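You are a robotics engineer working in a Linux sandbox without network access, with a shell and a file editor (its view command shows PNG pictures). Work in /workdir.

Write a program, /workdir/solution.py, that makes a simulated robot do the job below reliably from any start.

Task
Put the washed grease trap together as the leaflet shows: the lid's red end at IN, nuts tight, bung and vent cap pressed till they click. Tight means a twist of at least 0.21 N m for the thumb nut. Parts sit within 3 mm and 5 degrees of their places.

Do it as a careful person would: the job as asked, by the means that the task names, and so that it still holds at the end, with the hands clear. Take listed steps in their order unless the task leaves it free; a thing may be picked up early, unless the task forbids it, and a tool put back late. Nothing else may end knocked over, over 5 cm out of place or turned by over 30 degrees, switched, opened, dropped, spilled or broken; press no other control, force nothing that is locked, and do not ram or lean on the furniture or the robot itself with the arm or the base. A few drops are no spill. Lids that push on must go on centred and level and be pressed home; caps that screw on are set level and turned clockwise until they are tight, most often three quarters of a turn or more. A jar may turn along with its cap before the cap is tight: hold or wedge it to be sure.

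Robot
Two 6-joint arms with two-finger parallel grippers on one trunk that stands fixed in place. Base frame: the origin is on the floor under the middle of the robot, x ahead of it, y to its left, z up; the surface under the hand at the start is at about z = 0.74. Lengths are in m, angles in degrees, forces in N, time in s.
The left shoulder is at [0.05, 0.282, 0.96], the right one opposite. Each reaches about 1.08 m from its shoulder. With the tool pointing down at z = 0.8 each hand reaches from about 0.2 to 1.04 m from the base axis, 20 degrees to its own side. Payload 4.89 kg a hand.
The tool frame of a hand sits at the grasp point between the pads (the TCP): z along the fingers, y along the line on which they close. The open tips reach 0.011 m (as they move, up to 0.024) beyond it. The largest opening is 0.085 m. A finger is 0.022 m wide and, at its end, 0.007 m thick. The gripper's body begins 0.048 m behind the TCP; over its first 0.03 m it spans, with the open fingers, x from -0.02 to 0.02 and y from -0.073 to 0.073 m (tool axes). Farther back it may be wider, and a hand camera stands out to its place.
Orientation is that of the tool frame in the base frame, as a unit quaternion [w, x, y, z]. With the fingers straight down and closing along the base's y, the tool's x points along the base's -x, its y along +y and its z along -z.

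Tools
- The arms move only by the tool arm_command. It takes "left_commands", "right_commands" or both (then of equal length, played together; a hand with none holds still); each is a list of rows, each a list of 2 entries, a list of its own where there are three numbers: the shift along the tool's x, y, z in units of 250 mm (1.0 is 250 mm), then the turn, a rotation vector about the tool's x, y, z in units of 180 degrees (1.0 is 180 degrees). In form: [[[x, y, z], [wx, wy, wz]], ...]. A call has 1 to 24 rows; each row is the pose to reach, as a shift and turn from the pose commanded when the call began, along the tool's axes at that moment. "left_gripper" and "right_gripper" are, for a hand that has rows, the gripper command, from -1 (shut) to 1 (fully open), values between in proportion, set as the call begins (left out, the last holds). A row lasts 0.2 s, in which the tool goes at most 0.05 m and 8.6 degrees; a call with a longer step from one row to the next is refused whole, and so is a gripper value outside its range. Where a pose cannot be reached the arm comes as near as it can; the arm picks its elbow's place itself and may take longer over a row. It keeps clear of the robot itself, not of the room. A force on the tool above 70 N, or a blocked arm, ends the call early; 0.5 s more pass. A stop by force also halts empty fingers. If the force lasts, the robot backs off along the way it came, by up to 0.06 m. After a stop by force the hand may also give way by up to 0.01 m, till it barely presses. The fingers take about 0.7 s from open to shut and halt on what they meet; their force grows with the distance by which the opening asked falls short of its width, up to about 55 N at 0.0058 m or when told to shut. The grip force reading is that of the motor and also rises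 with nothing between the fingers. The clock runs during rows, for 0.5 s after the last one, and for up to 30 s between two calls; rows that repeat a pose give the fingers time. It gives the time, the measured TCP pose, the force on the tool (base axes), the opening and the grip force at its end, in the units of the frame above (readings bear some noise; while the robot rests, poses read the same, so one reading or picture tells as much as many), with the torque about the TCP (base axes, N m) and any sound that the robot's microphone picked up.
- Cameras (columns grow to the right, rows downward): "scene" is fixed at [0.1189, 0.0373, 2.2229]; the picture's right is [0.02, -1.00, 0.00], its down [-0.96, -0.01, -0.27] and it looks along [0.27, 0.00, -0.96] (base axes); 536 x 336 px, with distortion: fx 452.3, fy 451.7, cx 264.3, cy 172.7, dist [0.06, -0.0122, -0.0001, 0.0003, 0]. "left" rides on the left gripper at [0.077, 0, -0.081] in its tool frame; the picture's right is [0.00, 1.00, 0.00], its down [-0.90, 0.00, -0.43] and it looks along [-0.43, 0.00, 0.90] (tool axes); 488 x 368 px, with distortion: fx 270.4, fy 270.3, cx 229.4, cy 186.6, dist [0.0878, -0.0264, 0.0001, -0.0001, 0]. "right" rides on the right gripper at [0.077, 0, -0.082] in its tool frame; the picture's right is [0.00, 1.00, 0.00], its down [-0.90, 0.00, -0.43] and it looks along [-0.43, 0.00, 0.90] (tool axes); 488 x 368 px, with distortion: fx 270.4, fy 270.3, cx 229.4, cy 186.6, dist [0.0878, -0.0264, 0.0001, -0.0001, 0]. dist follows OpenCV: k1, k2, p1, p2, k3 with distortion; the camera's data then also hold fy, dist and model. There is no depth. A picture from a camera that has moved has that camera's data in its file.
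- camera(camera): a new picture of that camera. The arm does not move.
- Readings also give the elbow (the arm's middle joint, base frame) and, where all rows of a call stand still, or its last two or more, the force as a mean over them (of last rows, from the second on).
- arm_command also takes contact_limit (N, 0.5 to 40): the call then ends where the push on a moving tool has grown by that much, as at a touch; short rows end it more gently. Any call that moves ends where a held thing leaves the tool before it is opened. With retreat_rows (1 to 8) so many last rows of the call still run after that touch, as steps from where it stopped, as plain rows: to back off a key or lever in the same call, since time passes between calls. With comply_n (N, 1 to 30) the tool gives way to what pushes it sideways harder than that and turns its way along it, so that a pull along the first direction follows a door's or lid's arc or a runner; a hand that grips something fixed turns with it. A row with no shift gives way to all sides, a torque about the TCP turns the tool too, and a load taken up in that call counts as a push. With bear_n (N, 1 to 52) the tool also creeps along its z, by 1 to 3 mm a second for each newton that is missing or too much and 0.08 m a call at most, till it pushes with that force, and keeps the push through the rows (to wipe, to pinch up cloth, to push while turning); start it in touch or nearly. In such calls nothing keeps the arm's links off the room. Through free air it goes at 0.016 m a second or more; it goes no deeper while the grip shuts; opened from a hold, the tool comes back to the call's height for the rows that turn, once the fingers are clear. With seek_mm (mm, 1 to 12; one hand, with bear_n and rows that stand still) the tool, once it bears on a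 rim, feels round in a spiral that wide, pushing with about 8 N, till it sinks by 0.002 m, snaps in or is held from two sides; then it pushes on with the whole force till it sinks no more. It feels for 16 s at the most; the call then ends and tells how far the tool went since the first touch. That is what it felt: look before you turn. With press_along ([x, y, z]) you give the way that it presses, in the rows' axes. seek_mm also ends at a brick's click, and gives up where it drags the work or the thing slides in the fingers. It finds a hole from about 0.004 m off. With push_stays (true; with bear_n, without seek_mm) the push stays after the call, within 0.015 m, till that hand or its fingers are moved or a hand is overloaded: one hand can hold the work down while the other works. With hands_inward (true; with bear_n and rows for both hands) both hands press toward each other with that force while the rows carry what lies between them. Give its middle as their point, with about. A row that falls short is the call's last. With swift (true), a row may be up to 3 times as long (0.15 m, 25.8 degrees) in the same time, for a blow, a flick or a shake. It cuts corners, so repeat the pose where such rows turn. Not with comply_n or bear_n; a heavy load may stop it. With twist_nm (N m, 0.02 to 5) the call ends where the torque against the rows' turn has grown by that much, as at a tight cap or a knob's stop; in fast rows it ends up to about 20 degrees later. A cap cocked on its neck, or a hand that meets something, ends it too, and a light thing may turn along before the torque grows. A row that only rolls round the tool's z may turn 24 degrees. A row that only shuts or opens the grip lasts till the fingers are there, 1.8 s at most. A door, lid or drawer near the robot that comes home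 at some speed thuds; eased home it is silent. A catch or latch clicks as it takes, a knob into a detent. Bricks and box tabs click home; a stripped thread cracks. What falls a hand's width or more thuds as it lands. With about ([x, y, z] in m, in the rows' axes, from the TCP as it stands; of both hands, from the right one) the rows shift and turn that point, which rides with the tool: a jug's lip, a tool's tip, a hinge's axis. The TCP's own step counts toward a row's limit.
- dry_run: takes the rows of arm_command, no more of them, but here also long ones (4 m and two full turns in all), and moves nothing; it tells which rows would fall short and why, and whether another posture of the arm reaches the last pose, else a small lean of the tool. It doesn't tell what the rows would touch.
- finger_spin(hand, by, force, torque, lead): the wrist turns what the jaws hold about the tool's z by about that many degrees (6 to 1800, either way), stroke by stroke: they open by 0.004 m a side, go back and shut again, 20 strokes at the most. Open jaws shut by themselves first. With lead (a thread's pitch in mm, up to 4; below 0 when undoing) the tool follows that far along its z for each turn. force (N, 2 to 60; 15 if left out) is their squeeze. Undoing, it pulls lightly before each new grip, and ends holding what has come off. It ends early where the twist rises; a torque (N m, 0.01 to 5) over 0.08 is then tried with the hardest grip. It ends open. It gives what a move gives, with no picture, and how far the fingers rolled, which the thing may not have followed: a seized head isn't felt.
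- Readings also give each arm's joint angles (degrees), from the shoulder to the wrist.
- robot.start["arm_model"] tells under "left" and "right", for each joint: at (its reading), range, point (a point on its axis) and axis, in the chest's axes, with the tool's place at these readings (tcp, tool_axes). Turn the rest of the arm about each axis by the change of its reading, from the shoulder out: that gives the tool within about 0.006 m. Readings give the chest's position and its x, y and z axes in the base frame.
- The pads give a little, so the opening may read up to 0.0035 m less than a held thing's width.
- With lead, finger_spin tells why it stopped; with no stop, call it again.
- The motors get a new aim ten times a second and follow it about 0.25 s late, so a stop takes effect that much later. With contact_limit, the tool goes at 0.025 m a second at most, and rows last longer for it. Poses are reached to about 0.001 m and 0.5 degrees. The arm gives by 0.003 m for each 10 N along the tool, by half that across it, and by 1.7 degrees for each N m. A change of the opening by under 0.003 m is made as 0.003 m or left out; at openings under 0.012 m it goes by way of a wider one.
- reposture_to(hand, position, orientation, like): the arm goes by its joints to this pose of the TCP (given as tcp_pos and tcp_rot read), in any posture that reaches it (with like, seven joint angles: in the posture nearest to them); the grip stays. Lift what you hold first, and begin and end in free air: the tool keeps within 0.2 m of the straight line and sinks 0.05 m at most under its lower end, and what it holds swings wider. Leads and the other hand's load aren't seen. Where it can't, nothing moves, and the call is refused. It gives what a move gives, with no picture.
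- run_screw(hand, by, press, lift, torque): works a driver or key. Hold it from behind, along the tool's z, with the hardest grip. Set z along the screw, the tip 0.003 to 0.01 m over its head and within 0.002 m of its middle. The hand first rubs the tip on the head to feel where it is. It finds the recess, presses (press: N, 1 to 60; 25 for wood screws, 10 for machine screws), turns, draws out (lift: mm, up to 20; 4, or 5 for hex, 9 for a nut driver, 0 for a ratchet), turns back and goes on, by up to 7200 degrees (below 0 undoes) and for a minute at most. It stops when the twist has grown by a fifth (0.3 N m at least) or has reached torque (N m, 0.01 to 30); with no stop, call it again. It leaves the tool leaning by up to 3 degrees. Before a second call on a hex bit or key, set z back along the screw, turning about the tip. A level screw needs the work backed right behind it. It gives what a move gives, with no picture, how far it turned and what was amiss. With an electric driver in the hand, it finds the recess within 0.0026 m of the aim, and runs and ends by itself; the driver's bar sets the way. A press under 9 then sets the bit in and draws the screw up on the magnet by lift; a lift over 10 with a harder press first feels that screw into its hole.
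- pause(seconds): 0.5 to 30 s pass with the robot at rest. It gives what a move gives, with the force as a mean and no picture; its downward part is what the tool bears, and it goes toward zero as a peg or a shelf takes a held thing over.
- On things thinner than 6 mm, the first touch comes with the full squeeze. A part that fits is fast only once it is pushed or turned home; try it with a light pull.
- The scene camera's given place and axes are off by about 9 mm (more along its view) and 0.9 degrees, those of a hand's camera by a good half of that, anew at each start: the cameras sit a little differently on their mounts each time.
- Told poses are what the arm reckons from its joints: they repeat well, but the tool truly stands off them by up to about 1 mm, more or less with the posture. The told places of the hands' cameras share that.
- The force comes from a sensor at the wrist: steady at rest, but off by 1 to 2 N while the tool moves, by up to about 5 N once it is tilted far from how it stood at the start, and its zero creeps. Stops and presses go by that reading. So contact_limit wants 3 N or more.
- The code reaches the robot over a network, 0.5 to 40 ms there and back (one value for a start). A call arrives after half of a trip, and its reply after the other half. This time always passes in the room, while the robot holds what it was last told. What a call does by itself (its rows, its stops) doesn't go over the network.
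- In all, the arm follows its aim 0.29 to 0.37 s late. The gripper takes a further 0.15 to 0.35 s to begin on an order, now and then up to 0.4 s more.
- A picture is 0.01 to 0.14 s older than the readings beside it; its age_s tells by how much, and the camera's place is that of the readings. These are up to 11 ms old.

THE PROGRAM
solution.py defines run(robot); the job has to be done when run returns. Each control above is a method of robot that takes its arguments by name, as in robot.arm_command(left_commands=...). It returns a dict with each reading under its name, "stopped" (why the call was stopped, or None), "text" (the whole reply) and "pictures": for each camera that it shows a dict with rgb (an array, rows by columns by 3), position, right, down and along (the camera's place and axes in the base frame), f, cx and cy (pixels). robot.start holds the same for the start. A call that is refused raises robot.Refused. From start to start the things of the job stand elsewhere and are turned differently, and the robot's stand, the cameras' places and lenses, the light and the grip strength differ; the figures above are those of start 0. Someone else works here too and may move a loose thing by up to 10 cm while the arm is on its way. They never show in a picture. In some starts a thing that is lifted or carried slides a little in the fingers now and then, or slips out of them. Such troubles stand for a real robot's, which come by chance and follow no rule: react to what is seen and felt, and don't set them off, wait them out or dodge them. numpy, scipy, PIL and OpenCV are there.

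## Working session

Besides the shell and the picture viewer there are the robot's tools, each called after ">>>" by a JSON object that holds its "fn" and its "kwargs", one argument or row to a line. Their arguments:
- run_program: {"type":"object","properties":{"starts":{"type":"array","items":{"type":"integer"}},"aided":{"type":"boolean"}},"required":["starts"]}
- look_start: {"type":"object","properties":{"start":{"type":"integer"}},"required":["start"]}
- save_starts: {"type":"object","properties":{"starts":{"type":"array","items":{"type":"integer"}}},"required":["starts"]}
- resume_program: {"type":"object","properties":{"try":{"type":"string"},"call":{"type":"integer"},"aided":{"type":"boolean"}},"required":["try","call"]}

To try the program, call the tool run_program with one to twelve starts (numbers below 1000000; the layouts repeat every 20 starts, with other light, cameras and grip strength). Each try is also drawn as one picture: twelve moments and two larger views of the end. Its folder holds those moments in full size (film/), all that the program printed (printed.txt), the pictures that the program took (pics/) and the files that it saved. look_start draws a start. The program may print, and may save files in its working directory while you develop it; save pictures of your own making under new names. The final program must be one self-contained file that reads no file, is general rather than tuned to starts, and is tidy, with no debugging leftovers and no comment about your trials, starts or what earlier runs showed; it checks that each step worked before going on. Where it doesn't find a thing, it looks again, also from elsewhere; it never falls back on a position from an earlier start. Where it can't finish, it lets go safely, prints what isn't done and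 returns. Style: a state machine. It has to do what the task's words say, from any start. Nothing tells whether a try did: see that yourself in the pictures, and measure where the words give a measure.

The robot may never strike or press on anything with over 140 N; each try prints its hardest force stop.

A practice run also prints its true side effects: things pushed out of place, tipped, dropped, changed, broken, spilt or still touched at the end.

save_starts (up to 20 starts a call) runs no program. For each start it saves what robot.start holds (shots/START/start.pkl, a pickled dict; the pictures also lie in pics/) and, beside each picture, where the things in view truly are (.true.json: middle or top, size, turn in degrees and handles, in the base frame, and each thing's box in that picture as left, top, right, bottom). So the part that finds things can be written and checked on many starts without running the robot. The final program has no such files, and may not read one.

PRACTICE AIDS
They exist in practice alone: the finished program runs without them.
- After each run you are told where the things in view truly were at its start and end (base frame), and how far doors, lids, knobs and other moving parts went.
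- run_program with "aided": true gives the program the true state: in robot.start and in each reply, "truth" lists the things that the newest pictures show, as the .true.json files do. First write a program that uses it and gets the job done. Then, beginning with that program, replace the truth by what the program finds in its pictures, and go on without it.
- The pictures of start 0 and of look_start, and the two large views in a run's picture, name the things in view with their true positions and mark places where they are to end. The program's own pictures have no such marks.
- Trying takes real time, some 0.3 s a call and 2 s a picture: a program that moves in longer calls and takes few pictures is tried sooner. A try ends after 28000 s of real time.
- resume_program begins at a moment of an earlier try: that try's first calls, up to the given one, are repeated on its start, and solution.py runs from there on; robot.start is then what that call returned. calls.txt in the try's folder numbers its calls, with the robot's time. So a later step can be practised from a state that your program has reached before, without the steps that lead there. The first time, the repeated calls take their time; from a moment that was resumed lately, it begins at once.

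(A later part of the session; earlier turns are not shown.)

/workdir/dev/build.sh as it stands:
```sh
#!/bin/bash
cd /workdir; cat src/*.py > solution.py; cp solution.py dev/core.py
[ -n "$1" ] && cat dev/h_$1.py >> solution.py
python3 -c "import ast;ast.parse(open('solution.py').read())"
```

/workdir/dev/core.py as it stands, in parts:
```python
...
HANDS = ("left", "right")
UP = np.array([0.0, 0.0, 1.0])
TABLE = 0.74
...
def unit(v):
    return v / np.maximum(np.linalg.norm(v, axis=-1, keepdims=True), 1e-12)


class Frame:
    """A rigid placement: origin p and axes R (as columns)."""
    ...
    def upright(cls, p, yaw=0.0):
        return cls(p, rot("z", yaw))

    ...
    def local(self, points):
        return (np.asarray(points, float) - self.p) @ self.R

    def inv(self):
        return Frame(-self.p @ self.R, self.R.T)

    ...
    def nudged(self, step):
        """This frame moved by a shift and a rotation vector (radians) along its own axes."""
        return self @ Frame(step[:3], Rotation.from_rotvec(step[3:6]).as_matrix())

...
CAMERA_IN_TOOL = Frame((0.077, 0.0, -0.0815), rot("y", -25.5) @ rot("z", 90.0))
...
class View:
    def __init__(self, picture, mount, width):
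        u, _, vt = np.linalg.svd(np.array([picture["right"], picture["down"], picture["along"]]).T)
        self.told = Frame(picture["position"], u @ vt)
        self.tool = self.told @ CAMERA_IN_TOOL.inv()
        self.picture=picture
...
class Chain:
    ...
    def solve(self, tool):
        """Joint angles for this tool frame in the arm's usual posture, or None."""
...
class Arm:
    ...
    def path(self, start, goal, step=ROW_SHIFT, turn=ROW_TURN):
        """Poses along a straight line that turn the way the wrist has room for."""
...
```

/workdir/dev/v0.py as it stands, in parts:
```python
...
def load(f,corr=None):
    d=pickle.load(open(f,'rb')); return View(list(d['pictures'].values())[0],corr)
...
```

```bash
cd /workdir && cat > src/20_view.py <<'E'
# ---------------------------------------------------------------------------------------------
# Pictures and outline fitting
# ---------------------------------------------------------------------------------------------

def box_corners(x, y, z):
    return np.array(list(itertools.product(x, y, z)), float)


def finger_tip(width):
    """How far the finger tips reach beyond the TCP at this opening."""
    return 0.0245 - 0.0571 + float(np.sqrt(0.0571 ** 2 - (width / 2.0 - 0.0054) ** 2))


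def finger_hulls(width):
    """Convex pieces of both fingers and their linkages, in the tool frame."""
    half, tip = width / 2.0, finger_tip(width)
    pad = np.vstack([box_corners((-0.011, 0.011), (half, half + 0.008), (tip - 0.04, tip)),
                     box_corners((-0.011, 0.011), (half + 0.015,), (tip - 0.04, tip - 0.006))])
    linkage = np.vstack([box_corners((-0.014, 0.014), (half, half + 0.034), (tip - 0.046,)),
                         box_corners((-0.014, 0.014), (half, half + 0.016), (tip - 0.037,)),
                         box_corners((-0.02, 0.02), (min(half, 0.012), 0.064 + 0.3 * half), (-0.075,))])
    return [piece * (1.0, side, 1.0) for piece in (pad, linkage) for side in (1.0, -1.0)]


class View:
    """One picture of a hand camera. `mount` is the camera's error, shared by all views of an arm."""

    def __init__(self, picture, mount, tool, width):
        self.told = self.told_place(picture)
        self.mount, self.tool, self.width = mount, tool, width
        self.focal = np.array([picture["f"], picture.get("fy", picture["f"])])
        self.centre = np.array([picture["cx"], picture["cy"]])
        self.distortion = np.array(picture.get("dist", np.zeros(5)), float)
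        self.rgb = cv2.GaussianBlur(np.asarray(picture["rgb"], np.float32), (0, 0), 0.6)
        self.free = np.zeros(self.rgb.shape[:2], np.uint8)
        self.free[3:-3, 3:-3] = 1
        for piece in finger_hulls(width):
            self.hide(tool(piece), 3 if mount.any() else 22)

    @staticmethod
    def told_place(picture):
        u, _, vt = np.linalg.svd(np.array([picture["right"], picture["down"], picture["along"]]).T)
        return Frame(picture["position"], u @ vt)

    @property
    def camera(self):
        return self.told.nudged(self.mount)

    def project(self, points, camera=None):
        q = (camera or self.camera).local(points)
        depth = np.maximum(q[..., 2], 1e-3)
        x, y = q[..., 0] / depth, q[..., 1] / depth
        r2 = np.minimum(x * x + y * y, 2.2)
        k1, k2, p1, p2, k3 = self.distortion
        gain = 1.0 + r2 * (k1 + r2 * (k2 + r2 * k3))
        bent = np.stack([x * (gain + 2.0 * p1 * y + 2.0 * p2 * x) + p2 * r2,
                         y * (gain + 2.0 * p2 * x + 2.0 * p1 * y) + p1 * r2], axis=-1)
        return np.clip(bent * self.focal + self.centre, -5000.0, 5000.0)

    def hide(self, corners, margin=3):
        """Takes the picture of a convex body out of the pixels that count."""
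        pairs = np.array(list(itertools.combinations(range(len(corners)), 2)))
        shares = np.linspace(0.0, 1.0, 5)[:, None, None]
        points = (corners[pairs[:, 0]] * shares + corners[pairs[:, 1]] * (1.0 - shares)).reshape(-1, 3)
        points = points[self.camera.local(points)[:, 2] > 0.01]
        if len(points) > 2:
            hull = cv2.convexHull(np.round(self.project(points)).astype(np.int32))
            cv2.fillConvexPoly(self.free, hull, 0)
            cv2.polylines(self.free, [hull], True, 0, 2 * margin)

    @staticmethod
    def lookup(image, pixels, interpolation=cv2.INTER_LINEAR):
        flat = pixels.reshape(-1, 2).astype(np.float32)
        padded = np.pad(flat, ((0, -len(flat) % 256 + 256), (0, 0))).reshape(-1, 256, 2)
        values = cv2.remap(image, padded, None, interpolation)
        return values.reshape((-1,) + image.shape[2:])[:len(flat)].reshape(pixels.shape[:-1] + image.shape[2:])

    def open_at(self, pixels):
        return self.lookup(self.free, pixels, cv2.INTER_NEAREST) > 0

    def colours(self, points):
        """The colours at these points, and which of them are in sight."""
        pixels = self.project(points)
        return self.lookup(self.rgb, pixels), self.open_at(pixels)


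@dataclass
class Outline:
    """Sample points on the edges of a body, with the edges' direction and the way out of the face.

    `sign` is +1 where it must get brighter outward, -1 where darker, and 0 where it may be either.
    """
    points: np.ndarray
    along: np.ndarray
    outward: np.ndarray
    sign: np.ndarray

    def __add__(self, other):
        return Outline(*(np.concatenate([a, b]) for a, b in zip(vars(self).values(), vars(other).values())))

    def __getitem__(self, keep):
        return Outline(*(a[keep] for a in vars(self).values()))

    def facing(self, eye):
        """Which samples belong to a wall that the eye sees from outside."""
        return ((eye - self.points) * self.outward).sum(axis=1) > 0.0

    def placed(self, frame):
        return Outline(frame(self.points), self.along @ frame.R.T, self.outward @ frame.R.T, self.sign)


def joined(outlines):
    return sum(outlines[1:], outlines[0])


def line(start, end, outward, sign=0, step=0.004):
    start, end = np.array(start, float), np.array(end, float)
    count = max(2, round(np.linalg.norm(end - start) / step))
    shares = (np.arange(count)[:, None] + 0.5) / count
    return Outline(start + shares * (end - start), np.tile(unit(end - start), (count, 1)),
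                   np.tile(np.array(outward, float), (count, 1)), np.full(count, float(sign)))


def rectangle(centre, half_x, half_y, sign=0, step=0.004, corner=0.002):
    centre = np.array(centre, float)
    sides = []
    for out, depth, reach in (((1, 0, 0), half_x, half_y), ((0, 1, 0), half_y, half_x)):
        for way in (np.array(out, float), -np.array(out, float)):
            span = np.cross(UP, way) * (reach - corner)
            sides.append(line(centre + way * depth - span, centre + way * depth + span, way, sign, step))
    return joined(sides)


def circle(centre, radius, sign=0, count=40):
    angles = np.arange(count) * 2.0 * np.pi / count
    outward = np.stack([np.cos(angles), np.sin(angles), np.zeros(count)], axis=1)
    return Outline(np.array(centre) + radius * outward, np.cross(UP, outward), outward, np.full(count, float(sign)))


def flanks(eye, radius, low, high, centre=(0.0, 0.0), sign=0, step=0.003):
    """The two straight edges that an upright cylinder shows to the eye; none when seen from above."""
    axis = np.array([centre[0], centre[1], 0.0])
    toward = (eye - axis) * (1.0, 1.0, 0.0)
    share = radius / max(np.linalg.norm(toward), 1e-6)
    sides = []
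    for side in (1.0, -1.0):
        out = unit(toward) * min(share, 1.0) + side * np.cross(UP, unit(toward)) * np.sqrt(max(1.0 - share ** 2, 0.0))
        sides.append(line(axis + radius * out + low * UP, axis + radius * out + high * UP, out, sign, step))
    both = joined(sides)
    return both[np.full(len(both.sign), share < 0.7)]


@dataclass
class Match:
    """Where the edges of an outline were found in one view."""
    view: View
    points: np.ndarray
    normals: np.ndarray
    found: np.ndarray
    weights: np.ndarray

    def misses(self, frame, camera=None):
        return ((self.view.project(frame(self.points), camera) - self.found) * self.normals).sum(axis=1)


def edge_pixels(view, outline):
    """Pixels of an outline given in the base frame, with the picture's normals pointing outward."""
    pixels = view.project(outline.points)
    along = unit(view.project(outline.points + 1e-4 * outline.along) - pixels)
    normals = along[..., ::-1] * (1.0, -1.0)
    outward = view.project(outline.points + 1e-4 * outline.outward) - pixels
    return pixels, normals * np.where((normals * outward).sum(axis=-1, keepdims=True) < 0.0, -1.0, 1.0)


def contrast(inner, outer, sign):
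    """The change of colour across edges, relative to their brightness; zero where its sign is wrong."""
    change = outer - inner
    size = np.sqrt((change ** 2).mean(axis=-1)) / (0.5 * (inner + outer).mean(axis=-1) + 25.0)
    return size * (sign * change.sum(axis=-1) >= 0.0)


def match(view, shape, frame, reach):
    """Looks for each edge sample within `reach` pixels across the edge."""
    outline = shape(frame.local(view.camera.p))
    pixels, normals = edge_pixels(view, outline.placed(frame))
    seen = view.open_at(pixels) & view.open_at(pixels + 2.0 * normals) & view.open_at(pixels - 2.0 * normals)
    outline, pixels, normals = outline[seen], pixels[seen], normals[seen]
    offsets = np.arange(-reach - 1.5, reach + 1.6, 0.5)
    spots = pixels[:, None] + offsets[:, None] * normals[:, None]
    sideways = normals[:, None, ::-1] * (1.0, -1.0)
    profile = sum(view.lookup(view.rgb, spots + k * sideways) for k in (-1.0, 0.0, 1.0)) / 3.0
    inner, outer, offsets = profile[:, :-3], profile[:, 3:], offsets[:-3] + 0.75
    slope = np.sqrt(((outer - inner) ** 2).mean(axis=-1))
    strength = contrast(inner, outer, outline.sign[:, None])
    peak = (slope[:, 1:-1] >= slope[:, :-2]) & (slope[:, 1:-1] > slope[:, 2:]) & view.open_at(spots[:, 3:-2])
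    merit = peak * np.sqrt(strength[:, 1:-1]) * np.exp(-0.5 * (offsets[1:-1] / (0.8 * reach)) ** 2)
    row, best = np.arange(len(pixels)), merit.argmax(axis=1) + 1
    before, at, after = slope[row, best - 1], slope[row, best], slope[row, best + 1]
    offset = offsets[best] + 0.25 * np.clip((after - before) / np.maximum(2.0 * at - before - after, 1e-6), -1.0, 1.0)
    weights = np.clip((strength[row, best] - 0.02) / 0.06, 0.0, 1.0) * (merit[row, best - 1] > 0.0)
    return Match(view, outline.points, normals, pixels + offset[:, None] * normals, weights)


@dataclass
class Fit:
    """A body's fitted frame; `score` is the share of its visible edge samples that lie on an edge."""
    frame: Frame
    score: float
    count: int


def leeway(x=0.0, y=0.0, z=0.0, roll=0.0, pitch=0.0, yaw=0.0):
    """How far a fit may take a frame from where it begins, along and about its own axes."""
    return np.array([x, y, z, *np.radians([roll, pitch, yaw])])


def fit(views, shape, frame, freedom, reaches=(8, 5, 3, 2, 2), mount_freedom=None):
    """Fits a shape to the views' edges. With `mount_freedom` the camera's mount error is fitted too."""
    free = freedom > 0.0
    scale = freedom[free] if mount_freedom is None else np.r_[freedom[free], mount_freedom]
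    values = np.zeros(len(scale))
    if mount_freedom is not None:
        values[-6:] = views[0].mount / mount_freedom

    def placed(values):
        step = np.zeros(6)
        step[free] = (values * scale)[:free.sum()]
        return frame.nudged(step)

    def misses(values, matches):
        body = placed(values)
        return np.concatenate([m.misses(body, None if mount_freedom is None
                                        else m.view.told.nudged(values[-6:] * mount_freedom)) for m in matches])

    for reach in reaches:
        matches = [match(view, shape, placed(values), reach) for view in views]
        weights = np.concatenate([m.weights for m in matches])
        if weights.sum() < 6.0:
            return Fit(frame, 0.0, len(weights))
        now = misses(values, matches)
        jacobian = np.stack([(misses(values + 1e-3 * e, matches) - now) / 1e-3 for e in np.eye(len(values))], axis=1)
        step = np.zeros(len(values))
        for width in np.geomspace(reach, 0.2 * reach, 8):
            trust = weights / (1.0 + ((now + jacobian @ step) / width) ** 2) ** 2 / (0.4 * reach) ** 2
            step = -np.linalg.solve((jacobian.T * trust) @ jacobian + np.eye(len(values)),
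                                    (jacobian.T * trust) @ now + values)
        values = values + step
        if mount_freedom is not None:
            views[0].mount[:] = values[-6:] * mount_freedom
    on_edge = weights * (np.abs(misses(values, matches)) < 1.0)
    return Fit(placed(values), float(on_edge.mean()), len(weights))


E
cat > dev/common.py <<'E'
import sys,glob,pickle
sys.path.insert(0,'/workdir/dev')
from core import *
def datasets(only=None):
    for f in sorted(glob.glob('/workdir/runs/00[45]_*/data.pkl')):
        s=int(f.split('start')[1].split('/')[0])
        if only and s not in only: continue
        yield s,pickle.load(open(f,'rb'))
def meas(e):
    w,x,y,z=e['rot']; return Frame(e['tcp'],Rotation.from_quat([x,y,z,w]).as_matrix())
def told_mount(D,h):
    ms=[meas(e).inv()@View.told_place(e['pic']) for e in D['data'] if e['hand']==h]
    return Frame(np.mean([m.p for m in ms],0),Rotation.from_matrix([m.R for m in ms]).mean().as_matrix()),ms
def views(D,mounts,tag,hand=None):
    out=[]
    for e in D['data']:
        if (e['tag']==tag or e['tag'].startswith(tag+'#')) and hand in(None,e['hand']):
            tm=D.setdefault('tm'+e['hand'],None) or told_mount(D,e['hand'])[0]; D['tm'+e['hand']]=tm
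            v=View(e['pic'],mounts[e['hand']],View.told_place(e['pic'])@tm.inv(),e['width']); v.e=e; out.append(v)
    return out
def true(D,name,k=0):
    t=D['truth'][name][k]; return Frame.upright(t['centre'][:2]+[TABLE],t['yaw'])
def draw(v,items,sc=2,crop=None,showmask=True):
    im=cv2.resize(np.clip(255*(v.rgb/255)**0.8,0,255).astype(np.uint8),None,fx=sc,fy=sc,interpolation=cv2.INTER_CUBIC)
    if showmask:
        c,_=cv2.findContours(cv2.resize(v.free,None,fx=sc,fy=sc,interpolation=0),cv2.RETR_LIST,1); cv2.drawContours(im,c,-1,(255,0,255),1)
    allp=[]
    for shape,frame in items:
        m=match(v,shape,frame,2); uv=v.project(frame(m.points)); ok=(abs(m.misses(frame))<1)&(m.weights>0.3); allp.append(uv)
        for p,o in zip(uv,ok): cv2.circle(im,tuple(np.round(((p+.5)*sc-.5)*16).astype(int)),14,(0,255,0) if o else (255,0,0),-1,cv2.LINE_AA,4)
    if crop:
        P=np.vstack(allp); c=((P.min(0)+P.max(0))/2*sc) if len(P) else np.array(im.shape[1::-1])/2
        im=cv2.getRectSubPix(im,crop,tuple(map(float,np.round(c))))
    return im[::-1,::-1].copy()
def sheet(ims,cols,out='/workdir/dev/a.png'):
    ims=list(ims)
    while len(ims)%cols: ims.append(ims[0]*0)
    cv2.imwrite(out,np.vstack([np.hstack(ims[k:k+cols]) for k in range(0,len(ims),cols)])[...,::-1])
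np.set_printoptions(precision=2,suppress=True,linewidth=170)
E
dev/build.sh; cat > dev/t1.py <<'E'
from common import *
def rim(eye):
    o=rectangle((0,0,0.140),0.155,0.103,+1)
    return o
def stub(eye):
    o=circle((0.0965,0,0.052),0.011,+1)
    return o
M={}
for s,D in datasets():
    mounts={h:np.zeros(6) for h in HANDS}; M[s]=mounts
    for h in HANDS:
        tm,ms=told_mount(D,h)
        V=views(D,mounts,'calib',h)+views(D,mounts,'survey',h)
        T=true(D,'grease trap tank')
        f=fit(V,rim,T,leeway(.01,.01,.003,0,0,2),(10,6,4,2),leeway(.006,.006,.006,.7,.7,.7))
        V=views(D,mounts,'calib',h)+views(D,mounts,'survey',h)
        f=fit(V,rim,f.frame,leeway(.01,.01,.003,0,0,2),(3,2,2),leeway(.006,.006,.006,.7,.7,.7))
        d=T.inv()@f.frame
        r=np.concatenate([match(v,rim,f.frame,2).misses(f.frame) for v in V])
        print(s,h[0],tm.p*1e3,np.degrees(Rotation.from_matrix(CAMERA_IN_TOOL.R.T@tm.R).as_rotvec()),'| mount',mounts[h][:3]*1e3,np.degrees(mounts[h][3:]),'| tank',d.p*1e3,round(d.yaw,2),round(f.score,2),f.count,np.median(abs(r)).round(2))
        if s==9 and h=='left': sheet([draw(v,[(rim,f.frame),(stub,f.frame)],1.7) for v in V[:4]],2)
pickle.dump(M,open('mounts.pkl','wb'))
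E
cd dev; time python3 t1.py
```

```text
0 l [ 76.87   0.51 -81.56] [-0.06 -0.03  0.01] | mount [-2.36 -2.26 -1.12] [-0.37 -0.31  0.15] | tank [ 0.12  0.3  -0.77] -0.31 0.87 1010 0.36
0 r [ 76.53  -0.3  -81.44] [-0.04 -0.02  0.02] | mount [ 5.16 -0.53  3.68] [0.7  0.38 0.08] | tank [ 0.71  1.33 -2.79] -0.43 0.88 953 0.19
9 l [ 77.33   0.2  -81.5 ] [ 0.05 -0.01  0.05] | mount [ 2.57 -2.84  9.07] [ 0.36 -0.19 -0.39] | tank [ 0.48 -0.08 -7.22] 0.19 0.82 982 0.24
9 r [ 76.6    0.31 -81.31] [ 0.02 -0.02  0.04] | mount [ 4.42 -0.8  -5.37] [0.29 0.17 0.58] | tank [-0.37 -1.99 -2.92] 0.08 0.91 914 0.21
21 l [ 76.63   0.14 -81.61] [-0.1   0.08 -0.  ] | mount [-5.94 -0.83 12.29] [0.38 0.22 0.21] | tank [ 0.26  0.97 -4.63] 0.41 0.85 982 0.22
21 r [ 77.01  -0.44 -81.42] [-0.07  0.06 -0.01] | mount [ 0.06 -0.64  0.4 ] [-0.82  0.01 -0.79] | tank [-0.05  0.59 -2.03] 0.69 0.84 821 0.25
22 l [ 77.32   0.07 -81.53] [-0.03  0.04  0.06] | mount [ 2.73 -4.54  7.28] [-0.42 -0.39 -0.45] | tank [-0.6  -0.62 -8.6 ] 0.4 0.9 915 0.24
22 r [ 76.67   0.2  -81.42] [-0.02  0.01  0.04] | mount [-5.99 -0.91  6.86] [-0.43 -0.    1.01] | tank [-1.14 -0.08 -6.81] -0.35 0.89 912 0.16
25 l [ 77.33   0.31 -81.5 ] [ 0.06 -0.05  0.01] | mount [0.14 0.15 7.49] [-0.17  0.31 -0.32] | tank [-0.6  -0.51 -8.93] 0.01 0.85 924 0.21
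25 r [ 76.93   0.22 -81.08] [ 0.08 -0.07  0.05] | mount [-1.03  5.17  6.85] [ 0.2   0.2  -0.08] | tank [-0.27  0.95 -4.89] -0.25 0.91 839 0.22
27 l [ 77.39   0.22 -81.49] [-0.04 -0.03  0.05] | mount [-1.09 -0.42  3.41] [ 0.07 -0.36 -0.67] | tank [-0.45  0.49 -2.59] 0.4 0.82 955 0.23
27 r [ 76.37   0.1  -81.35] [-0.01 -0.04  0.03] | mount [-0.23  0.77 14.07] [ 0.27  0.13 -0.07] | tank [ 2.39  0.27 -2.94] -0.01 0.93 858 0.32
30 l [ 76.02   0.02 -80.54] [-0.03 -0.03 -0.07] | mount [-1.23 -5.61 -7.42] [ 0.11 -0.09  1.16] | tank [ 1.19  0.   -7.86] 0.59 0.88 1022 0.23
30 r [ 77.14  -0.4  -81.41] [-0.01 -0.01 -0.08] | mount [ 0.96 -3.22  3.77] [-0.28 -0.36 -0.  ] | tank [-0.01 -0.63 -2.49] 0.48 0.92 960 0.26
31 l [ 76.78   0.29 -81.48] [-0.01 -0.11 -0.05] | mount [-3.89  0.23  9.07] [ 0.47  0.48 -0.05] | tank [-0.32  0.06 -4.94] 0.06 0.8 995 0.3
31 r [ 76.71  -0.21 -81.44] [ 0.01 -0.14 -0.06] | mount [0.36 2.42 0.36] [-0.    0.15  0.12] | tank [-1.27 -0.46 -4.11] -0.15 0.9 988 0.26
32 l [ 76.47   0.26 -81.57] [0.04 0.04 0.02] | mount [3.97 1.86 0.09] [0.26 0.02 0.16] | tank [ 0.42 -0.53 -2.24] -0.33 0.85 954 0.19
32 r [ 76.25  -0.5  -79.84] [0.04 0.06 0.02] | mount [ -3.58   1.46 -10.56] [-0.45 -0.13  0.78] | tank [-0.63  1.76 -5.66] -0.21 0.9 762 0.23
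34 l [ 76.41   0.05 -81.56] [-0.05  0.03 -0.09] | mount [ 0.58 -4.27 13.31] [0.06 0.2  0.29] | tank [-0.35  0.51 -9.3 ] -0.08 0.89 939 0.28
34 r [ 77.16  -0.4  -81.35] [-0.03  0.04 -0.11] | mount [2.54 0.23 3.97] [-0.85 -0.1  -0.06] | tank [-0.71  0.28 -5.32] -0.21 0.87 808 0.2
35 l [ 77.08   0.33 -81.68] [ 0.06  0.03 -0.05] | mount [-1.13  3.6  10.22] [-0.26 -0.13 -0.19] | tank [ 1.77  0.89 -3.39] 0.38 0.87 1009 0.16
35 r [ 76.38  -0.06 -81.35] [ 0.05  0.03 -0.05] | mount [ 1.06  0.71 16.66] [-0.16 -0.01  0.14] | tank [ 2.89 -0.63 -2.94] 0.36 0.92 724 0.14
37 l [ 77.12   0.51 -81.6 ] [ 0.1  -0.01 -0.03] | mount [1.02 0.81 3.96] [-0.33  0.55 -0.29] | tank [-0.93 -1.04 -4.01] 0.25 0.89 1008 0.17
37 r [ 76.45  -0.17 -81.43] [ 0.07  0.01 -0.02] | mount [5.89 2.94 2.24] [-0.2  -0.29 -0.02] | tank [-2.01  0.73 -4.78] 0.01 0.85 779 0.2
real	0m2.821s
user	0m2.907s
sys	0m0.087s
```

```bash
cd /workdir/dev; cat > t2.py <<'E'
from common import *
for s,D in datasets([30,32,0]):
    for h in HANDS:
        tm,ms=told_mount(D,h); print(s,h,' '.join(str((m.p*1e3).round(1)) for m in ms))
E
python3 t2.py; cat ../runs/005_start30/calls.txt | head -12;  cat ../runs/005_start25/calls.txt | head -12
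```

```text
0 left [ 76.8   0.4 -81.5] [ 76.8   0.5 -81.8] [ 77.4   0.1 -81.4] [ 76.8   0.8 -81.7] [ 76.1   0.3 -81.5] [ 76.9   0.8 -81.6] [ 77.2   0.6 -81.4] [ 77.    0.5 -81.3] [ 76.9   0.4 -81.8] [ 77.    0.4 -81.5] [ 76.8   0.5 -81.6] [ 76.9   0.7 -81.6]
0 right [ 76.3  -0.2 -81.6] [ 76.2  -0.2 -81.1] [ 76.3   0.4 -81.3] [ 76.7  -0.8 -81.4] [ 77.5  -0.6 -81.3] [ 76.4  -0.2 -81.7] [ 76.2   0.  -81.3] [ 76.4  -0.3 -81.4] [ 76.3  -0.3 -81.9] [ 76.   -0.5 -81.5] [ 77.6  -0.6 -81.7] [ 76.4   0.5 -81.2] [ 76.8  -0.6 -81.5] [ 76.4  -0.7 -81.4]
30 left [ 76.    0.  -80.5] [ 76.2  -0.2 -80.7] [ 76.2   0.3 -80.7] [ 75.8   0.  -80.6] [ 76.2  -0.4 -80.4] [ 76.4   0.2 -80.1] [ 75.8   0.2 -80.4] [ 76.3  -0.1 -80.6] [ 76.    0.1 -80.8] [ 75.9   0.2 -80.7] [ 75.8  -0.1 -80.4] [ 75.8   0.  -80.3]
30 right [ 77.2  -0.4 -81.1] [ 77.3  -0.5 -81.6] [ 76.8  -0.7 -81.2] [ 77.4  -0.3 -81.8] [ 77.4  -0.  -81.4] [ 77.1  -0.4 -81.3] [ 77.3  -0.7 -81.3] [ 76.9  -0.6 -81.4] [ 77.4  -0.3 -81.8] [ 77.1  -0.4 -81.4] [ 77.3  -0.1 -81.7] [ 76.4  -0.3 -81.4] [ 77.3  -0.2 -81.3] [ 77.2  -0.7 -81.1]
32 left [ 76.4   0.2 -81.8] [ 76.4   0.3 -81.9] [ 76.8   0.9 -81.5] [ 76.3  -0.1 -81.8] [ 76.6  -0.5 -81.4] [ 76.4   0.6 -81.3] [ 76.3   0.3 -81.6] [ 76.7   0.8 -81.4] [ 76.4   0.  -81.6] [ 76.4  -0.1 -81.3] [ 76.2   0.1 -81.9] [ 76.7   0.4 -81.3]
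32 right [ 76.1  -0.7 -79.6] [ 76.5  -0.9 -79.9] [ 75.4  -0.7 -80.1] [ 76.4  -0.8 -80. ] [ 76.6   0.3 -79.9] [ 76.5  -0.6 -79.5] [ 76.   -0.7 -79.8] [ 76.5  -0.6 -80. ] [ 76.   -0.7 -79.7] [ 76.4  -0.9 -79.9] [ 76.9   0.1 -79.9] [ 75.5   0.3 -79.7] [ 76.7  -0.8 -79.8] [ 76.1  -0.2 -79.8]
1 2.9 s arm_command
2 4.8 s arm_command
3 4.8 s camera
4 6.5 s arm_command
5 6.6 s camera
6 10.1 s arm_command
7 10.1 s camera
8 13.4 s arm_command
9 13.4 s camera
10 16.8 s arm_command
11 16.8 s camera
12 19.9 s arm_command
1 2.4 s arm_command
2 4.4 s arm_command
3 4.4 s camera
4 6.0 s arm_command
5 6.0 s camera
6 9.4 s arm_command
7 9.4 s camera
8 12.6 s arm_command
9 12.6 s camera
10 15.8 s arm_command
11 15.8 s camera
12 18.4 s arm_command
```

View /workdir/dev/a.png

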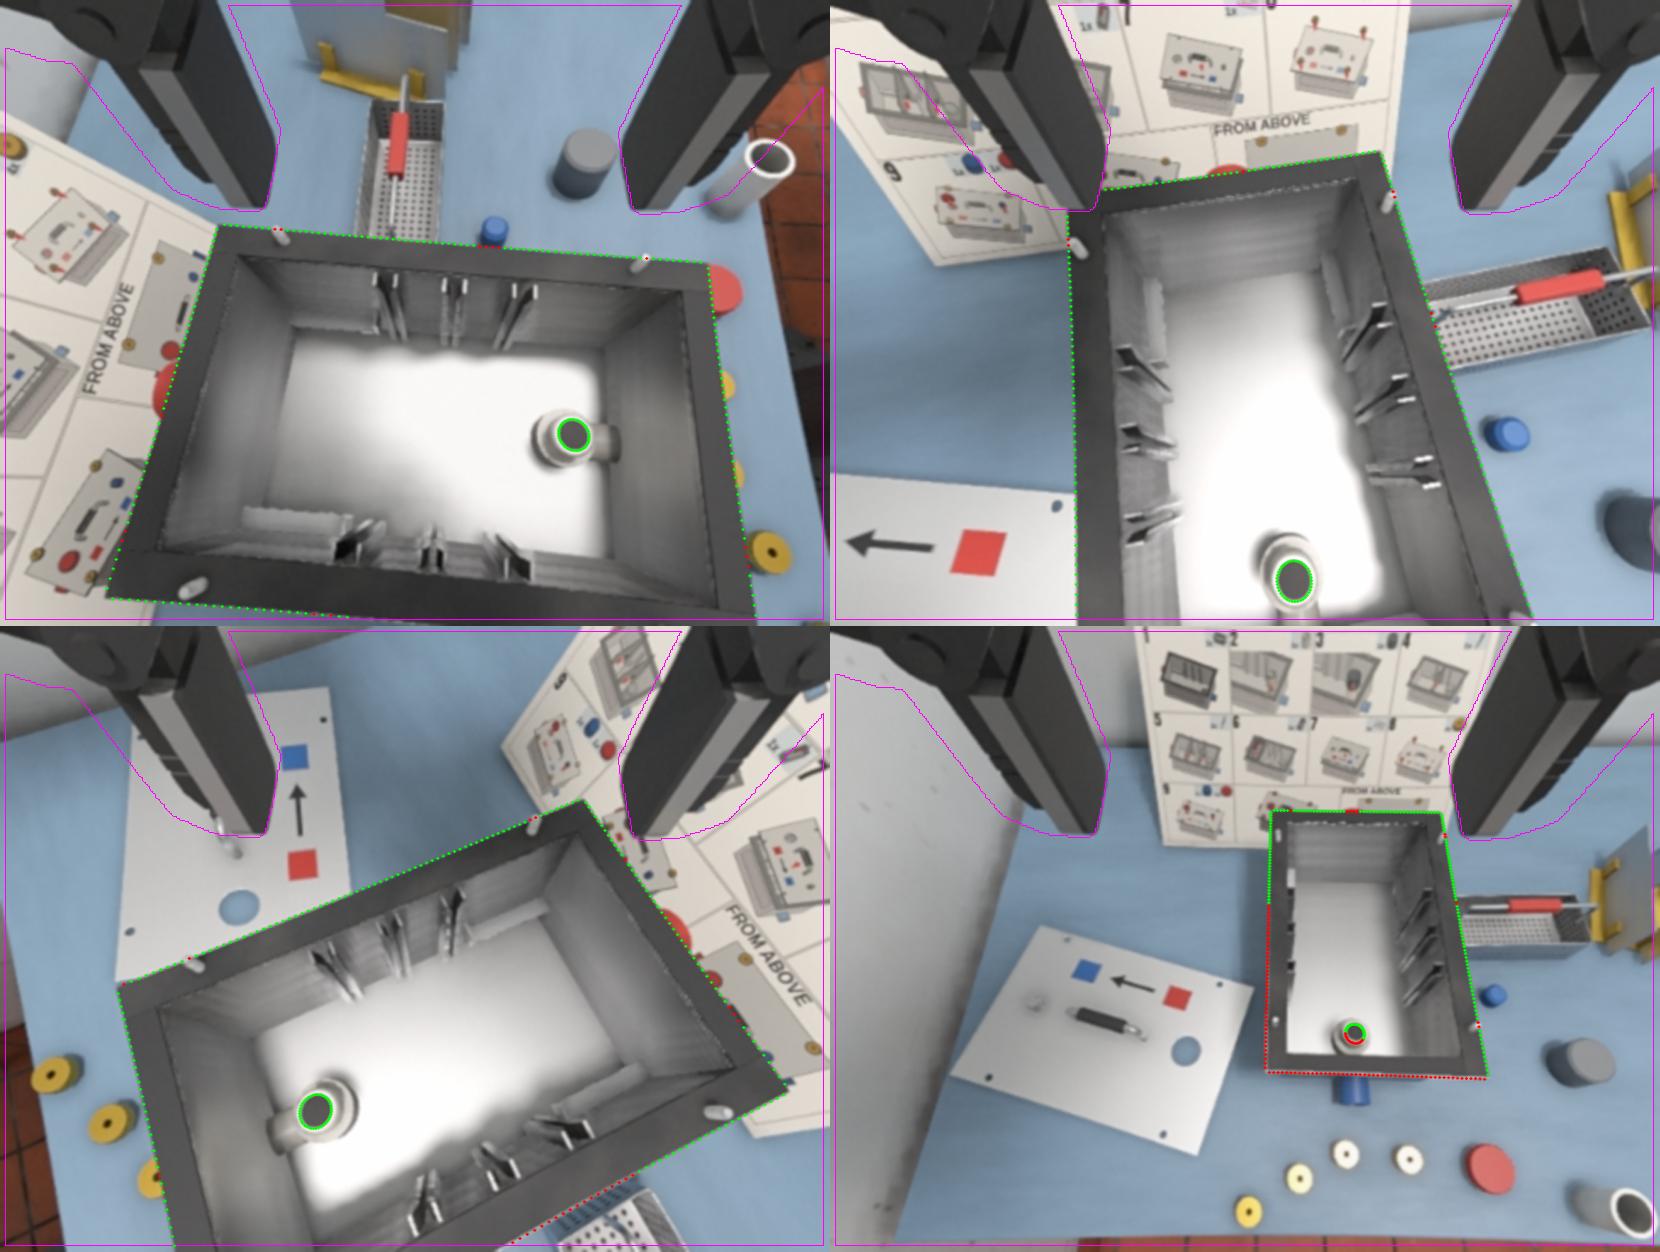

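```bash
cd /workdir/dev; cat > ba.py <<'E'
from common import *
from scipy.sparse import lil_matrix
import sys
def gba(units,mk,dims,dsig,iters=(4,3,2),extra=True,zsig=1e-5,quiet=False):
    """units: list of dict(views, frames={name:Frame}, which=[name per view]); mk(name,dims)->shape"""
    names=list(dims); d=np.array([dims[k] for k in names],float); ds=np.array([dsig.get(k,0.005) for k in names])
    for U in units: U.setdefault('fs',np.zeros(3))
    for reach in iters:
        H=np.diag(1/ds**2); g=np.zeros(len(d)); keep=[]
        for U in units:
            on=list(U['frames']); V=U['views']; m0=V[0].mount.copy()
            sig=np.r_[[.006]*3,np.radians([.7]*3),np.array([.02,3,3]) if extra else [1e-7]*3,np.concatenate([U.get('free',{}).get(n,[.01,.01,zsig,1e-7,1e-7,.03]) for n in on])]
            items=[]
            for v in V:
                if not hasattr(v,'f0'): v.f0=v.focal.copy(); v.c0=v.centre.copy()
                for n in v.objs:
                    sh=mk(n,dict(zip(names,d))); F=U['frames'][n]; eye=F.local(v.camera.p)
                    o=sh(eye); m=match(v,sh,F,reach)
                    if len(m.points)==0: continue
                    idx=np.array([np.abs(o.points-p).sum(1).argmin() for p in m.points])
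                    items.append((v,n,m,idx,eye,len(o.points)))
            def res(x,dd):
                out=[]
                for v,n,m,idx,eye,N in items:
                    v.focal=v.f0*(1+U['fs'][0]+x[6]); v.centre=v.c0+U['fs'][1:]+x[7:9]
                    k=on.index(n); F=U['frames'][n].nudged(x[9+6*k:15+6*k])
                    P=m.points
                    if dd is not None:
                        o=mk(n,dict(zip(names,dd)))(eye)
                        if len(o.points)==N: P=o.points[idx]
                    out.append(((v.project(F(P),v.told.nudged(m0+x[:6]))-m.found)*m.normals).sum(1))
                return np.concatenate(out)
            x=np.zeros(len(sig)); r=res(x,None); w=np.concatenate([i[2].weights for i in items])
            Jx=np.stack([(res(x+1e-5*e,None)-r)/1e-5 for e in np.eye(len(x))],1)
            Jd=np.stack([(res(x,d+1e-6*e)-r)/1e-6 for e in np.eye(len(d))],1)
            W=w/(1+(r/(0.3*reach))**2)**2/1.0**2
            x0=np.zeros(len(x)); x0[:6]=m0; x0[6:9]=U['fs']
            A=(Jx.T*W)@Jx+np.diag(1/sig**2); B=(Jx.T*W)@Jd; b=(Jx.T*W)@r+x0/sig**2
            Ai=np.linalg.inv(A); H+=(Jd.T*W)@Jd-B.T@Ai@B; g+=(Jd.T*W)@r-B.T@Ai@b
            keep.append((U,Ai,B,b,on,m0)); U['r']=np.median(abs(r[w>.5])); U['items']=items
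        dd=-np.linalg.solve(H,g); d=d+dd
        for U,Ai,B,b,on,m0 in keep:
            x=-Ai@(b+B@dd); U['views'][0].mount[:]=m0+x[:6]; U['fs']=U['fs']+x[6:9]
            for v in U['views']: v.focal=v.f0*(1+U['fs'][0]); v.centre=v.c0+U['fs'][1:]
            for k,n in enumerate(on): U['frames'][n]=U['frames'][n].nudged(x[9+6*k:15+6*k])
        if not quiet: print(reach,' '.join(f'{k}={v*1e3:.2f}' for k,v in zip(names,d)),'med',np.mean([U['r'] for U in units]).round(3))
    return dict(zip(names,d))
E
cat > t3.py <<'E'
from ba import *
def mk(n,d):
    def tank(eye):
        o=joined([line((-.15,s*d['hy'],d['z']),(.15,s*d['hy'],d['z']),(0,s,0),1,.008) for s in(1,-1)]+[line((s*d['hx'],-.1,d['z']),(s*d['hx'],.1,d['z']),(s,0,0),1,.008) for s in(1,-1)])
        o.points[o.facing(eye),2]-=d['side']
        c=circle((d['sx'],0,d['sz']),d['sr'],+1,24)
        X=c.points+(eye-c.points)*((0.14-c.points[:,2])/(eye[2]-c.points[:,2]))[:,None]
        return o+c[(abs(X[:,0])<.13)&(abs(X[:,1])<.07)]
    return tank
for extra in (False,True):
    units=[]
    for s,D in datasets():
        mounts={h:np.zeros(6) for h in HANDS}
        for h in HANDS:
            V=views(D,mounts,'calib',h)+views(D,mounts,'survey',h); T=true(D,'grease trap tank')
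            dims=dict(hx=.155,hy=.103,z=.141,side=.002,sx=.0965,sz=.052,sr=.011)
            f=fit(V,mk(0,dims),T,leeway(.01,.01,0,0,0,2),(10,6,4,2),leeway(.006,.006,.006,.7,.7,.7))
            V=views(D,mounts,'calib',h)+views(D,mounts,'survey',h)
            for v in V: v.objs=['tank']
            units.append(dict(views=V,frames={'tank':f.frame},s=s,h=h,T=T))
    gba(units,mk,dims,{},iters=(4,3,2,2),extra=extra)
    for U in units:
        d=U['T'].inv()@U['frames']['tank']; m=U['views'][0].mount
        print(U['s'],U['h'][0],m[:3]*1e3,np.degrees(m[3:]),U['fs']*(100,1,1),d.p[:2]*1e3,round(d.yaw,2),U['r'].round(2))
E
time python3 t3.py
```

```text
4 hx=153.74 hy=101.85 z=142.01 side=1.35 sx=95.20 sz=54.44 sr=10.52 med 0.279
3 hx=153.48 hy=101.64 z=142.34 side=1.32 sx=94.98 sz=55.02 sr=10.46 med 0.181
2 hx=153.41 hy=101.60 z=142.44 side=1.25 sx=94.93 sz=55.20 sr=10.45 med 0.176
2 hx=153.38 hy=101.57 z=142.50 side=1.24 sx=94.90 sz=55.29 sr=10.45 med 0.172
0 l [-2.41 -2.58 -0.66] [-0.52 -0.29  0.16] [-0. -0. -0.] [-0.41  0.36] -0.35 0.18
0 r [4.4  0.41 2.32] [0.69 0.51 0.14] [ 0. -0.  0.] [1.19 1.27] -0.44 0.17
9 l [ 2.39 -0.86  2.8 ] [ 0.23 -0.16 -0.35] [-0. -0. -0.] [ 0.52 -0.09] 0.17 0.16
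9 r [ 3.91 -0.07 -7.4 ] [0.16 0.22 0.56] [ 0. -0. -0.] [ 0.41 -1.22] 0.12 0.19
21 l [-5.21  1.62  9.2 ] [0.44 0.11 0.24] [-0. -0. -0.] [0.13 1.18] 0.36 0.18
21 r [-1.3   2.43  0.32] [-0.5   0.15 -0.55] [-0. -0. -0.] [0.36 0.66] 0.46 0.16
22 l [ 2.92 -1.37  0.17] [-0.44 -0.5  -0.06] [ 0. -0. -0.] [-0.56 -0.52] -0.02 0.16
22 r [-6.1   1.68  1.74] [-0.4   0.11  0.72] [ 0. -0. -0.] [-0.58 -0.09] -0.04 0.14
25 l [0.37 3.67 0.17] [-0.15  0.26 -0.24] [-0. -0. -0.] [-0.82 -0.42] -0.09 0.19
25 r [-1.95  7.01  2.99] [ 0.21  0.35 -0.07] [ 0. -0. -0.] [-0.11  1.05] -0.25 0.16
27 l [-1.32  0.36  1.49] [ 0.04 -0.4  -0.4 ] [-0. -0. -0.] [-0.46  0.43] 0.11 0.17
27 r [-1.18  2.72 11.88] [0.4  0.31 0.01] [ 0. -0. -0.] [2.29 0.1 ] 0.03 0.2
30 l [ -0.64  -2.58 -13.38] [ 0.07 -0.19  1.19] [-0. -0. -0.] [1.01 0.16] 0.55 0.16
30 r [-0.72 -1.97  2.69] [-0.26 -0.16  0.02] [-0. -0. -0.] [ 0.56 -0.97] 0.5 0.15
31 l [-3.41  2.42  5.47] [0.48 0.38 0.01] [-0. -0. -0.] [-0.29 -0.15] -0.01 0.21
31 r [ 0.04  3.39 -2.48] [-0.11  0.23  0.15] [-0. -0. -0.] [-1.52 -0.36] -0.16 0.17
32 l [ 3.95  2.44 -0.91] [0.19 0.06 0.02] [-0. -0.  0.] [ 0.56 -0.49] -0.08 0.23
32 r [ -4.67   5.22 -14.8 ] [-0.21  0.02  0.76] [-0. -0. -0.] [ 1.31 -0.4 ] -0.15 0.17
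34 l [0.83 0.7  5.82] [0.29 0.13 0.49] [ 0. -0. -0.] [-0.36  0.65] -0.26 0.19
34 r [-0.48  2.9   0.35] [-0.7   0.41  0.06] [ 0. -0. -0.] [-0.2   0.39] -0.24 0.15
35 l [-0.63  4.89  8.13] [-0.24 -0.19 -0.3 ] [-0. -0.  0.] [1.26 0.89] 0.5 0.14
35 r [ 0.34  1.75 14.6 ] [-0.19  0.11  0.16] [ 0. -0. -0.] [ 0.99 -0.29] 0.39 0.19
37 l [1.11 2.42 1.28] [-0.34  0.53 -0.28] [ 0. -0. -0.] [-0.84 -0.97] 0.26 0.16
37 r [ 3.54  4.77 -0.71] [-0.18 -0.01 -0.09] [ 0. -0. -0.] [ 0.25 -0.52] 0.14 0.16
4 hx=153.81 hy=101.91 z=141.88 side=0.55 sx=95.19 sz=54.64 sr=10.51 med 0.279
3 hx=153.58 hy=101.72 z=142.07 side=0.43 sx=94.99 sz=55.05 sr=10.47 med 0.163
2 hx=153.53 hy=101.69 z=142.12 side=0.31 sx=94.96 sz=55.10 sr=10.46 med 0.157
2 hx=153.51 hy=101.67 z=142.13 side=0.26 sx=94.95 sz=55.09 sr=10.46 med 0.154
0 l [-2.8  -2.87  0.22] [-0.39 -0.37  0.21] [-0.2  -0.78 -0.92] [-0.33  0.37] -0.41 0.13
0 r [4.04 0.24 1.97] [0.66 0.48 0.13] [ 0.18 -0.56  0.06] [1.2  1.27] -0.43 0.15
9 l [ 1.86 -0.99  4.32] [ 0.37 -0.15 -0.3 ] [-0.49 -0.4  -0.75] [ 0.54 -0.08] 0.12 0.15
9 r [ 3.52 -0.47 -7.24] [0.29 0.23 0.53] [ 0.1  -0.38 -0.95] [ 0.37 -1.28] 0.16 0.17
21 l [-5.24  1.43  9.27] [ 0.48 -0.06  0.28] [ 0.01 -0.94 -0.33] [0.18 1.17] 0.31 0.17
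21 r [-1.42  1.96  0.6 ] [-0.46  0.08 -0.58] [-0.07 -0.56 -0.52] [0.37 0.67] 0.48 0.15
22 l [ 2.61 -1.81  0.31] [-0.33 -0.59 -0.02] [ 0.06 -0.72 -0.96] [-0.49 -0.53] -0.07 0.15
22 r [-6.38  1.36  1.6 ] [-0.33  0.09  0.67] [ 0.15 -0.46 -0.61] [-0.56 -0.07] 0.02 0.13
25 l [-0.19  3.17  1.05] [-0.04  0.14 -0.19] [-0.24 -1.16 -0.96] [-0.73 -0.41] -0.15 0.16
25 r [-2.15  6.71  3.32] [ 0.26  0.28 -0.11] [-0.04 -0.64 -0.51] [-0.05  1.05] -0.22 0.14
27 l [-1.85  0.29  3.68] [ 0.25 -0.4  -0.33] [-0.73 -0.45 -1.06] [-0.44  0.42] 0.07 0.15
27 r [-1.39  2.06 12.93] [ 0.58  0.23 -0.07] [-0.22 -0.83 -1.5 ] [2.26 0.16] 0.1 0.15
30 l [ -1.08  -2.86 -12.08] [ 0.26 -0.2   1.25] [-0.35 -0.43 -1.14] [1.04 0.17] 0.49 0.13
30 r [-0.68 -2.34  3.6 ] [-0.16 -0.24 -0.01] [-0.26 -0.48 -0.75] [ 0.56 -0.95] 0.51 0.14
31 l [-3.84  2.12  5.89] [0.51 0.26 0.04] [-0.09 -1.15 -0.35] [-0.3 -0.1] -0.06 0.17
31 r [ 0.1   3.   -1.55] [-0.05  0.09  0.12] [-0.29 -0.77 -0.56] [-1.55 -0.32] -0.15 0.18
32 l [4.07 2.55 0.02] [ 0.26 -0.01  0.02] [-0.27 -0.22 -0.2 ] [ 0.58 -0.48] -0.09 0.22
32 r [ -5.     4.66 -12.04] [ 0.11 -0.04  0.76] [-0.62 -0.51 -2.06] [ 1.26 -0.15] -0.18 0.17
34 l [0.93 0.42 5.5 ] [0.36 0.01 0.51] [ 0.21 -0.54 -0.57] [-0.32  0.65] -0.3 0.17
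34 r [-0.51  2.37  0.95] [-0.57  0.28 -0.  ] [-0.09 -0.83 -1.13] [-0.16  0.37] -0.2 0.14
35 l [-0.45  4.89  9.31] [-0.16 -0.28 -0.3 ] [-0.38 -0.35 -0.33] [1.22 0.9 ] 0.49 0.12
35 r [-0.37  1.24 13.29] [-0.32  0.15  0.17] [ 0.44 -0.41  0.3 ] [ 0.97 -0.33] 0.41 0.19
37 l [1.18 2.2  1.25] [-0.28  0.43 -0.27] [ 0.07 -0.48 -0.42] [-0.8  -0.98] 0.25 0.14
37 r [3.15 4.2  0.12] [-0.02 -0.08 -0.13] [-0.12 -0.8  -1.25] [ 0.23 -0.47] 0.16 0.13
real	0m7.426s
user	0m7.337s
sys	0m0.239s
```

```bash
cd /workdir; python3 - <<'E'
import re
p='src/20_view.py'; s=open(p).read()
s=s.replace('self.centre = np.array([picture["cx"], picture["cy"]])','self.centre = np.array([picture["cx"], picture["cy"]]) - 0.5')
s=s.replace('''        self.rgb = cv2.GaussianBlur(np.asarray(picture["rgb"], np.float32), (0, 0), 0.6)
''','''        self.light = cv2.GaussianBlur((np.asarray(picture["rgb"], np.float32) / 255.0) ** GAMMA, (0, 0), 0.6)
        self.rgb = 255.0 * self.light ** (1.0 / GAMMA)
''')
s=s.replace('''    profile = sum(view.lookup(view.rgb, spots + k * sideways) for k in (-1.0, 0.0, 1.0)) / 3.0
    inner, outer, offsets = profile[:, :-3], profile[:, 3:], offsets[:-3] + 0.75
    slope = np.sqrt(((outer - inner) ** 2).mean(axis=-1))
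    strength = contrast(inner, outer, outline.sign[:, None])
''','''    light = sum(view.lookup(view.light, spots + k * sideways) for k in (-1.0, 0.0, 1.0)) / 3.0
    colour = 255.0 * light ** (1.0 / GAMMA)
    offsets = offsets[:-3] + 0.75
    slope = np.sqrt(((light[:, 3:] - light[:, :-3]) ** 2).mean(axis=-1))
    strength = contrast(colour[:, :-3], colour[:, 3:], outline.sign[:, None])
''')
s=s.replace('def box_corners','GAMMA = 2.2\n\n\ndef box_corners')
open(p,'w').write(s)
E
dev/build.sh; cd dev; sed -i 's/for extra in (False,True):/import core\nfor core.GAMMA,extra in ((1.0,False),(1.6,False),(2.2,False),(2.2,True)):/; s/    for U in units:/    for U in units[:6*extra]:/' t3.py; python3 t3.py
```

```text
4 hx=153.74 hy=101.86 z=142.12 side=1.03 sx=95.16 sz=54.76 sr=10.51 med 0.264
3 hx=153.48 hy=101.66 z=142.42 side=0.84 sx=94.91 sz=55.38 sr=10.46 med 0.172
2 hx=153.42 hy=101.61 z=142.51 side=0.72 sx=94.86 sz=55.53 sr=10.45 med 0.165
2 hx=153.40 hy=101.60 z=142.54 side=0.67 sx=94.84 sz=55.58 sr=10.45 med 0.163
4 hx=153.85 hy=101.96 z=142.15 side=1.17 sx=95.19 sz=54.68 sr=10.63 med 0.242
3 hx=153.59 hy=101.75 z=142.47 side=1.02 sx=94.94 sz=55.29 sr=10.59 med 0.172
2 hx=153.52 hy=101.70 z=142.56 side=0.92 sx=94.89 sz=55.46 sr=10.58 med 0.165
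2 hx=153.48 hy=101.67 z=142.60 side=0.90 sx=94.86 sz=55.52 sr=10.58 med 0.162
4 hx=153.96 hy=102.05 z=142.20 side=1.33 sx=95.24 sz=54.60 sr=10.73 med 0.224
3 hx=153.69 hy=101.84 z=142.52 side=1.15 sx=94.99 sz=55.19 sr=10.69 med 0.176
2 hx=153.61 hy=101.79 z=142.61 side=1.07 sx=94.93 sz=55.36 sr=10.68 med 0.17
2 hx=153.56 hy=101.76 z=142.65 side=1.07 sx=94.90 sz=55.43 sr=10.68 med 0.164
4 hx=154.02 hy=102.10 z=142.11 side=0.98 sx=95.23 sz=54.65 sr=10.73 med 0.224
3 hx=153.78 hy=101.91 z=142.33 side=0.77 sx=95.01 sz=55.10 sr=10.69 med 0.167
2 hx=153.71 hy=101.86 z=142.37 side=0.66 sx=94.97 sz=55.17 sr=10.69 med 0.162
2 hx=153.67 hy=101.83 z=142.39 side=0.65 sx=94.95 sz=55.20 sr=10.68 med 0.158
0 l [-2.9  -2.71 -0.19] [-0.38 -0.39  0.22] [-0.16 -0.43 -0.41] [-0.33  0.38] -0.42 0.14
0 r [3.96 0.33 1.33] [0.64 0.49 0.13] [ 0.34 -0.04  0.7 ] [1.15 1.28] -0.43 0.16
9 l [ 1.8  -0.88  3.86] [ 0.4  -0.16 -0.26] [-0.36  0.07 -0.34] [ 0.51 -0.09] 0.08 0.15
9 r [ 3.17 -0.36 -7.3 ] [0.3  0.22 0.54] [ 0.17 -0.24 -0.32] [ 0.33 -1.32] 0.15 0.17
21 l [-5.2   1.62  8.74] [ 0.47 -0.12  0.31] [ 0.07 -0.7   0.3 ] [0.19 1.16] 0.27 0.17
21 r [-1.42  2.08  0.03] [-0.45  0.08 -0.58] [ 0.11 -0.09  0.03] [0.34 0.66] 0.49 0.15
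```

```bash
cd /workdir/dev; cat > cal.py <<'E'
from common import *
def tank_shape(eye):
    o=rectangle((0,0,0.1425),0.1536,0.1018,+1,0.006); o.points[o.facing(eye),2]-=0.001
    c=circle((0.095,0,0.0553),0.0107,+1,24)
    X=c.points+(eye-c.points)*((0.14-c.points[:,2])/(eye[2]-c.points[:,2]))[:,None]
    return o+c[(abs(X[:,0])<.13)&(abs(X[:,1])<.07)]
if __name__=='__main__':
    M={}
    for s,D in datasets():
        mounts={h:np.zeros(6) for h in HANDS}; M[s]=mounts
        for h in HANDS:
            T=true(D,'grease trap tank')
            for r in ((12,8,5,3),(3,2,2)):
                V=views(D,mounts,'calib',h)+views(D,mounts,'survey',h)
                T=fit(V,tank_shape,T,leeway(.01,.01,0,0,0,2),r,leeway(.006,.006,.01,.7,.7,.7)).frame
            mounts['T'+h]=T
    pickle.dump(M,open('mounts.pkl','wb'))
E
python3 cal.py; cat > t4.py <<'E'
from common import *
M=pickle.load(open('mounts.pkl','rb'))
ims=[]
for s,D in datasets([0,27,35]):
    for n,z,w in (('standpipe',.03,110),('pipe hood',.03,110),('thumb nut',.01,55),('inspection bung',.01,80),('vent cap',.012,60)):
        v=views(D,M[s],n)[0]; c=v.project(true(D,n)((0,0,z)))
        im=cv2.getRectSubPix(v.e['pic']['rgb'],(w,w),tuple(map(float,c.round())))
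        ims.append(cv2.resize(im,(330,330),interpolation=cv2.INTER_CUBIC)[::-1,::-1])
sheet(ims,5)
E
python3 t4.py
```

```text
(no output)
```

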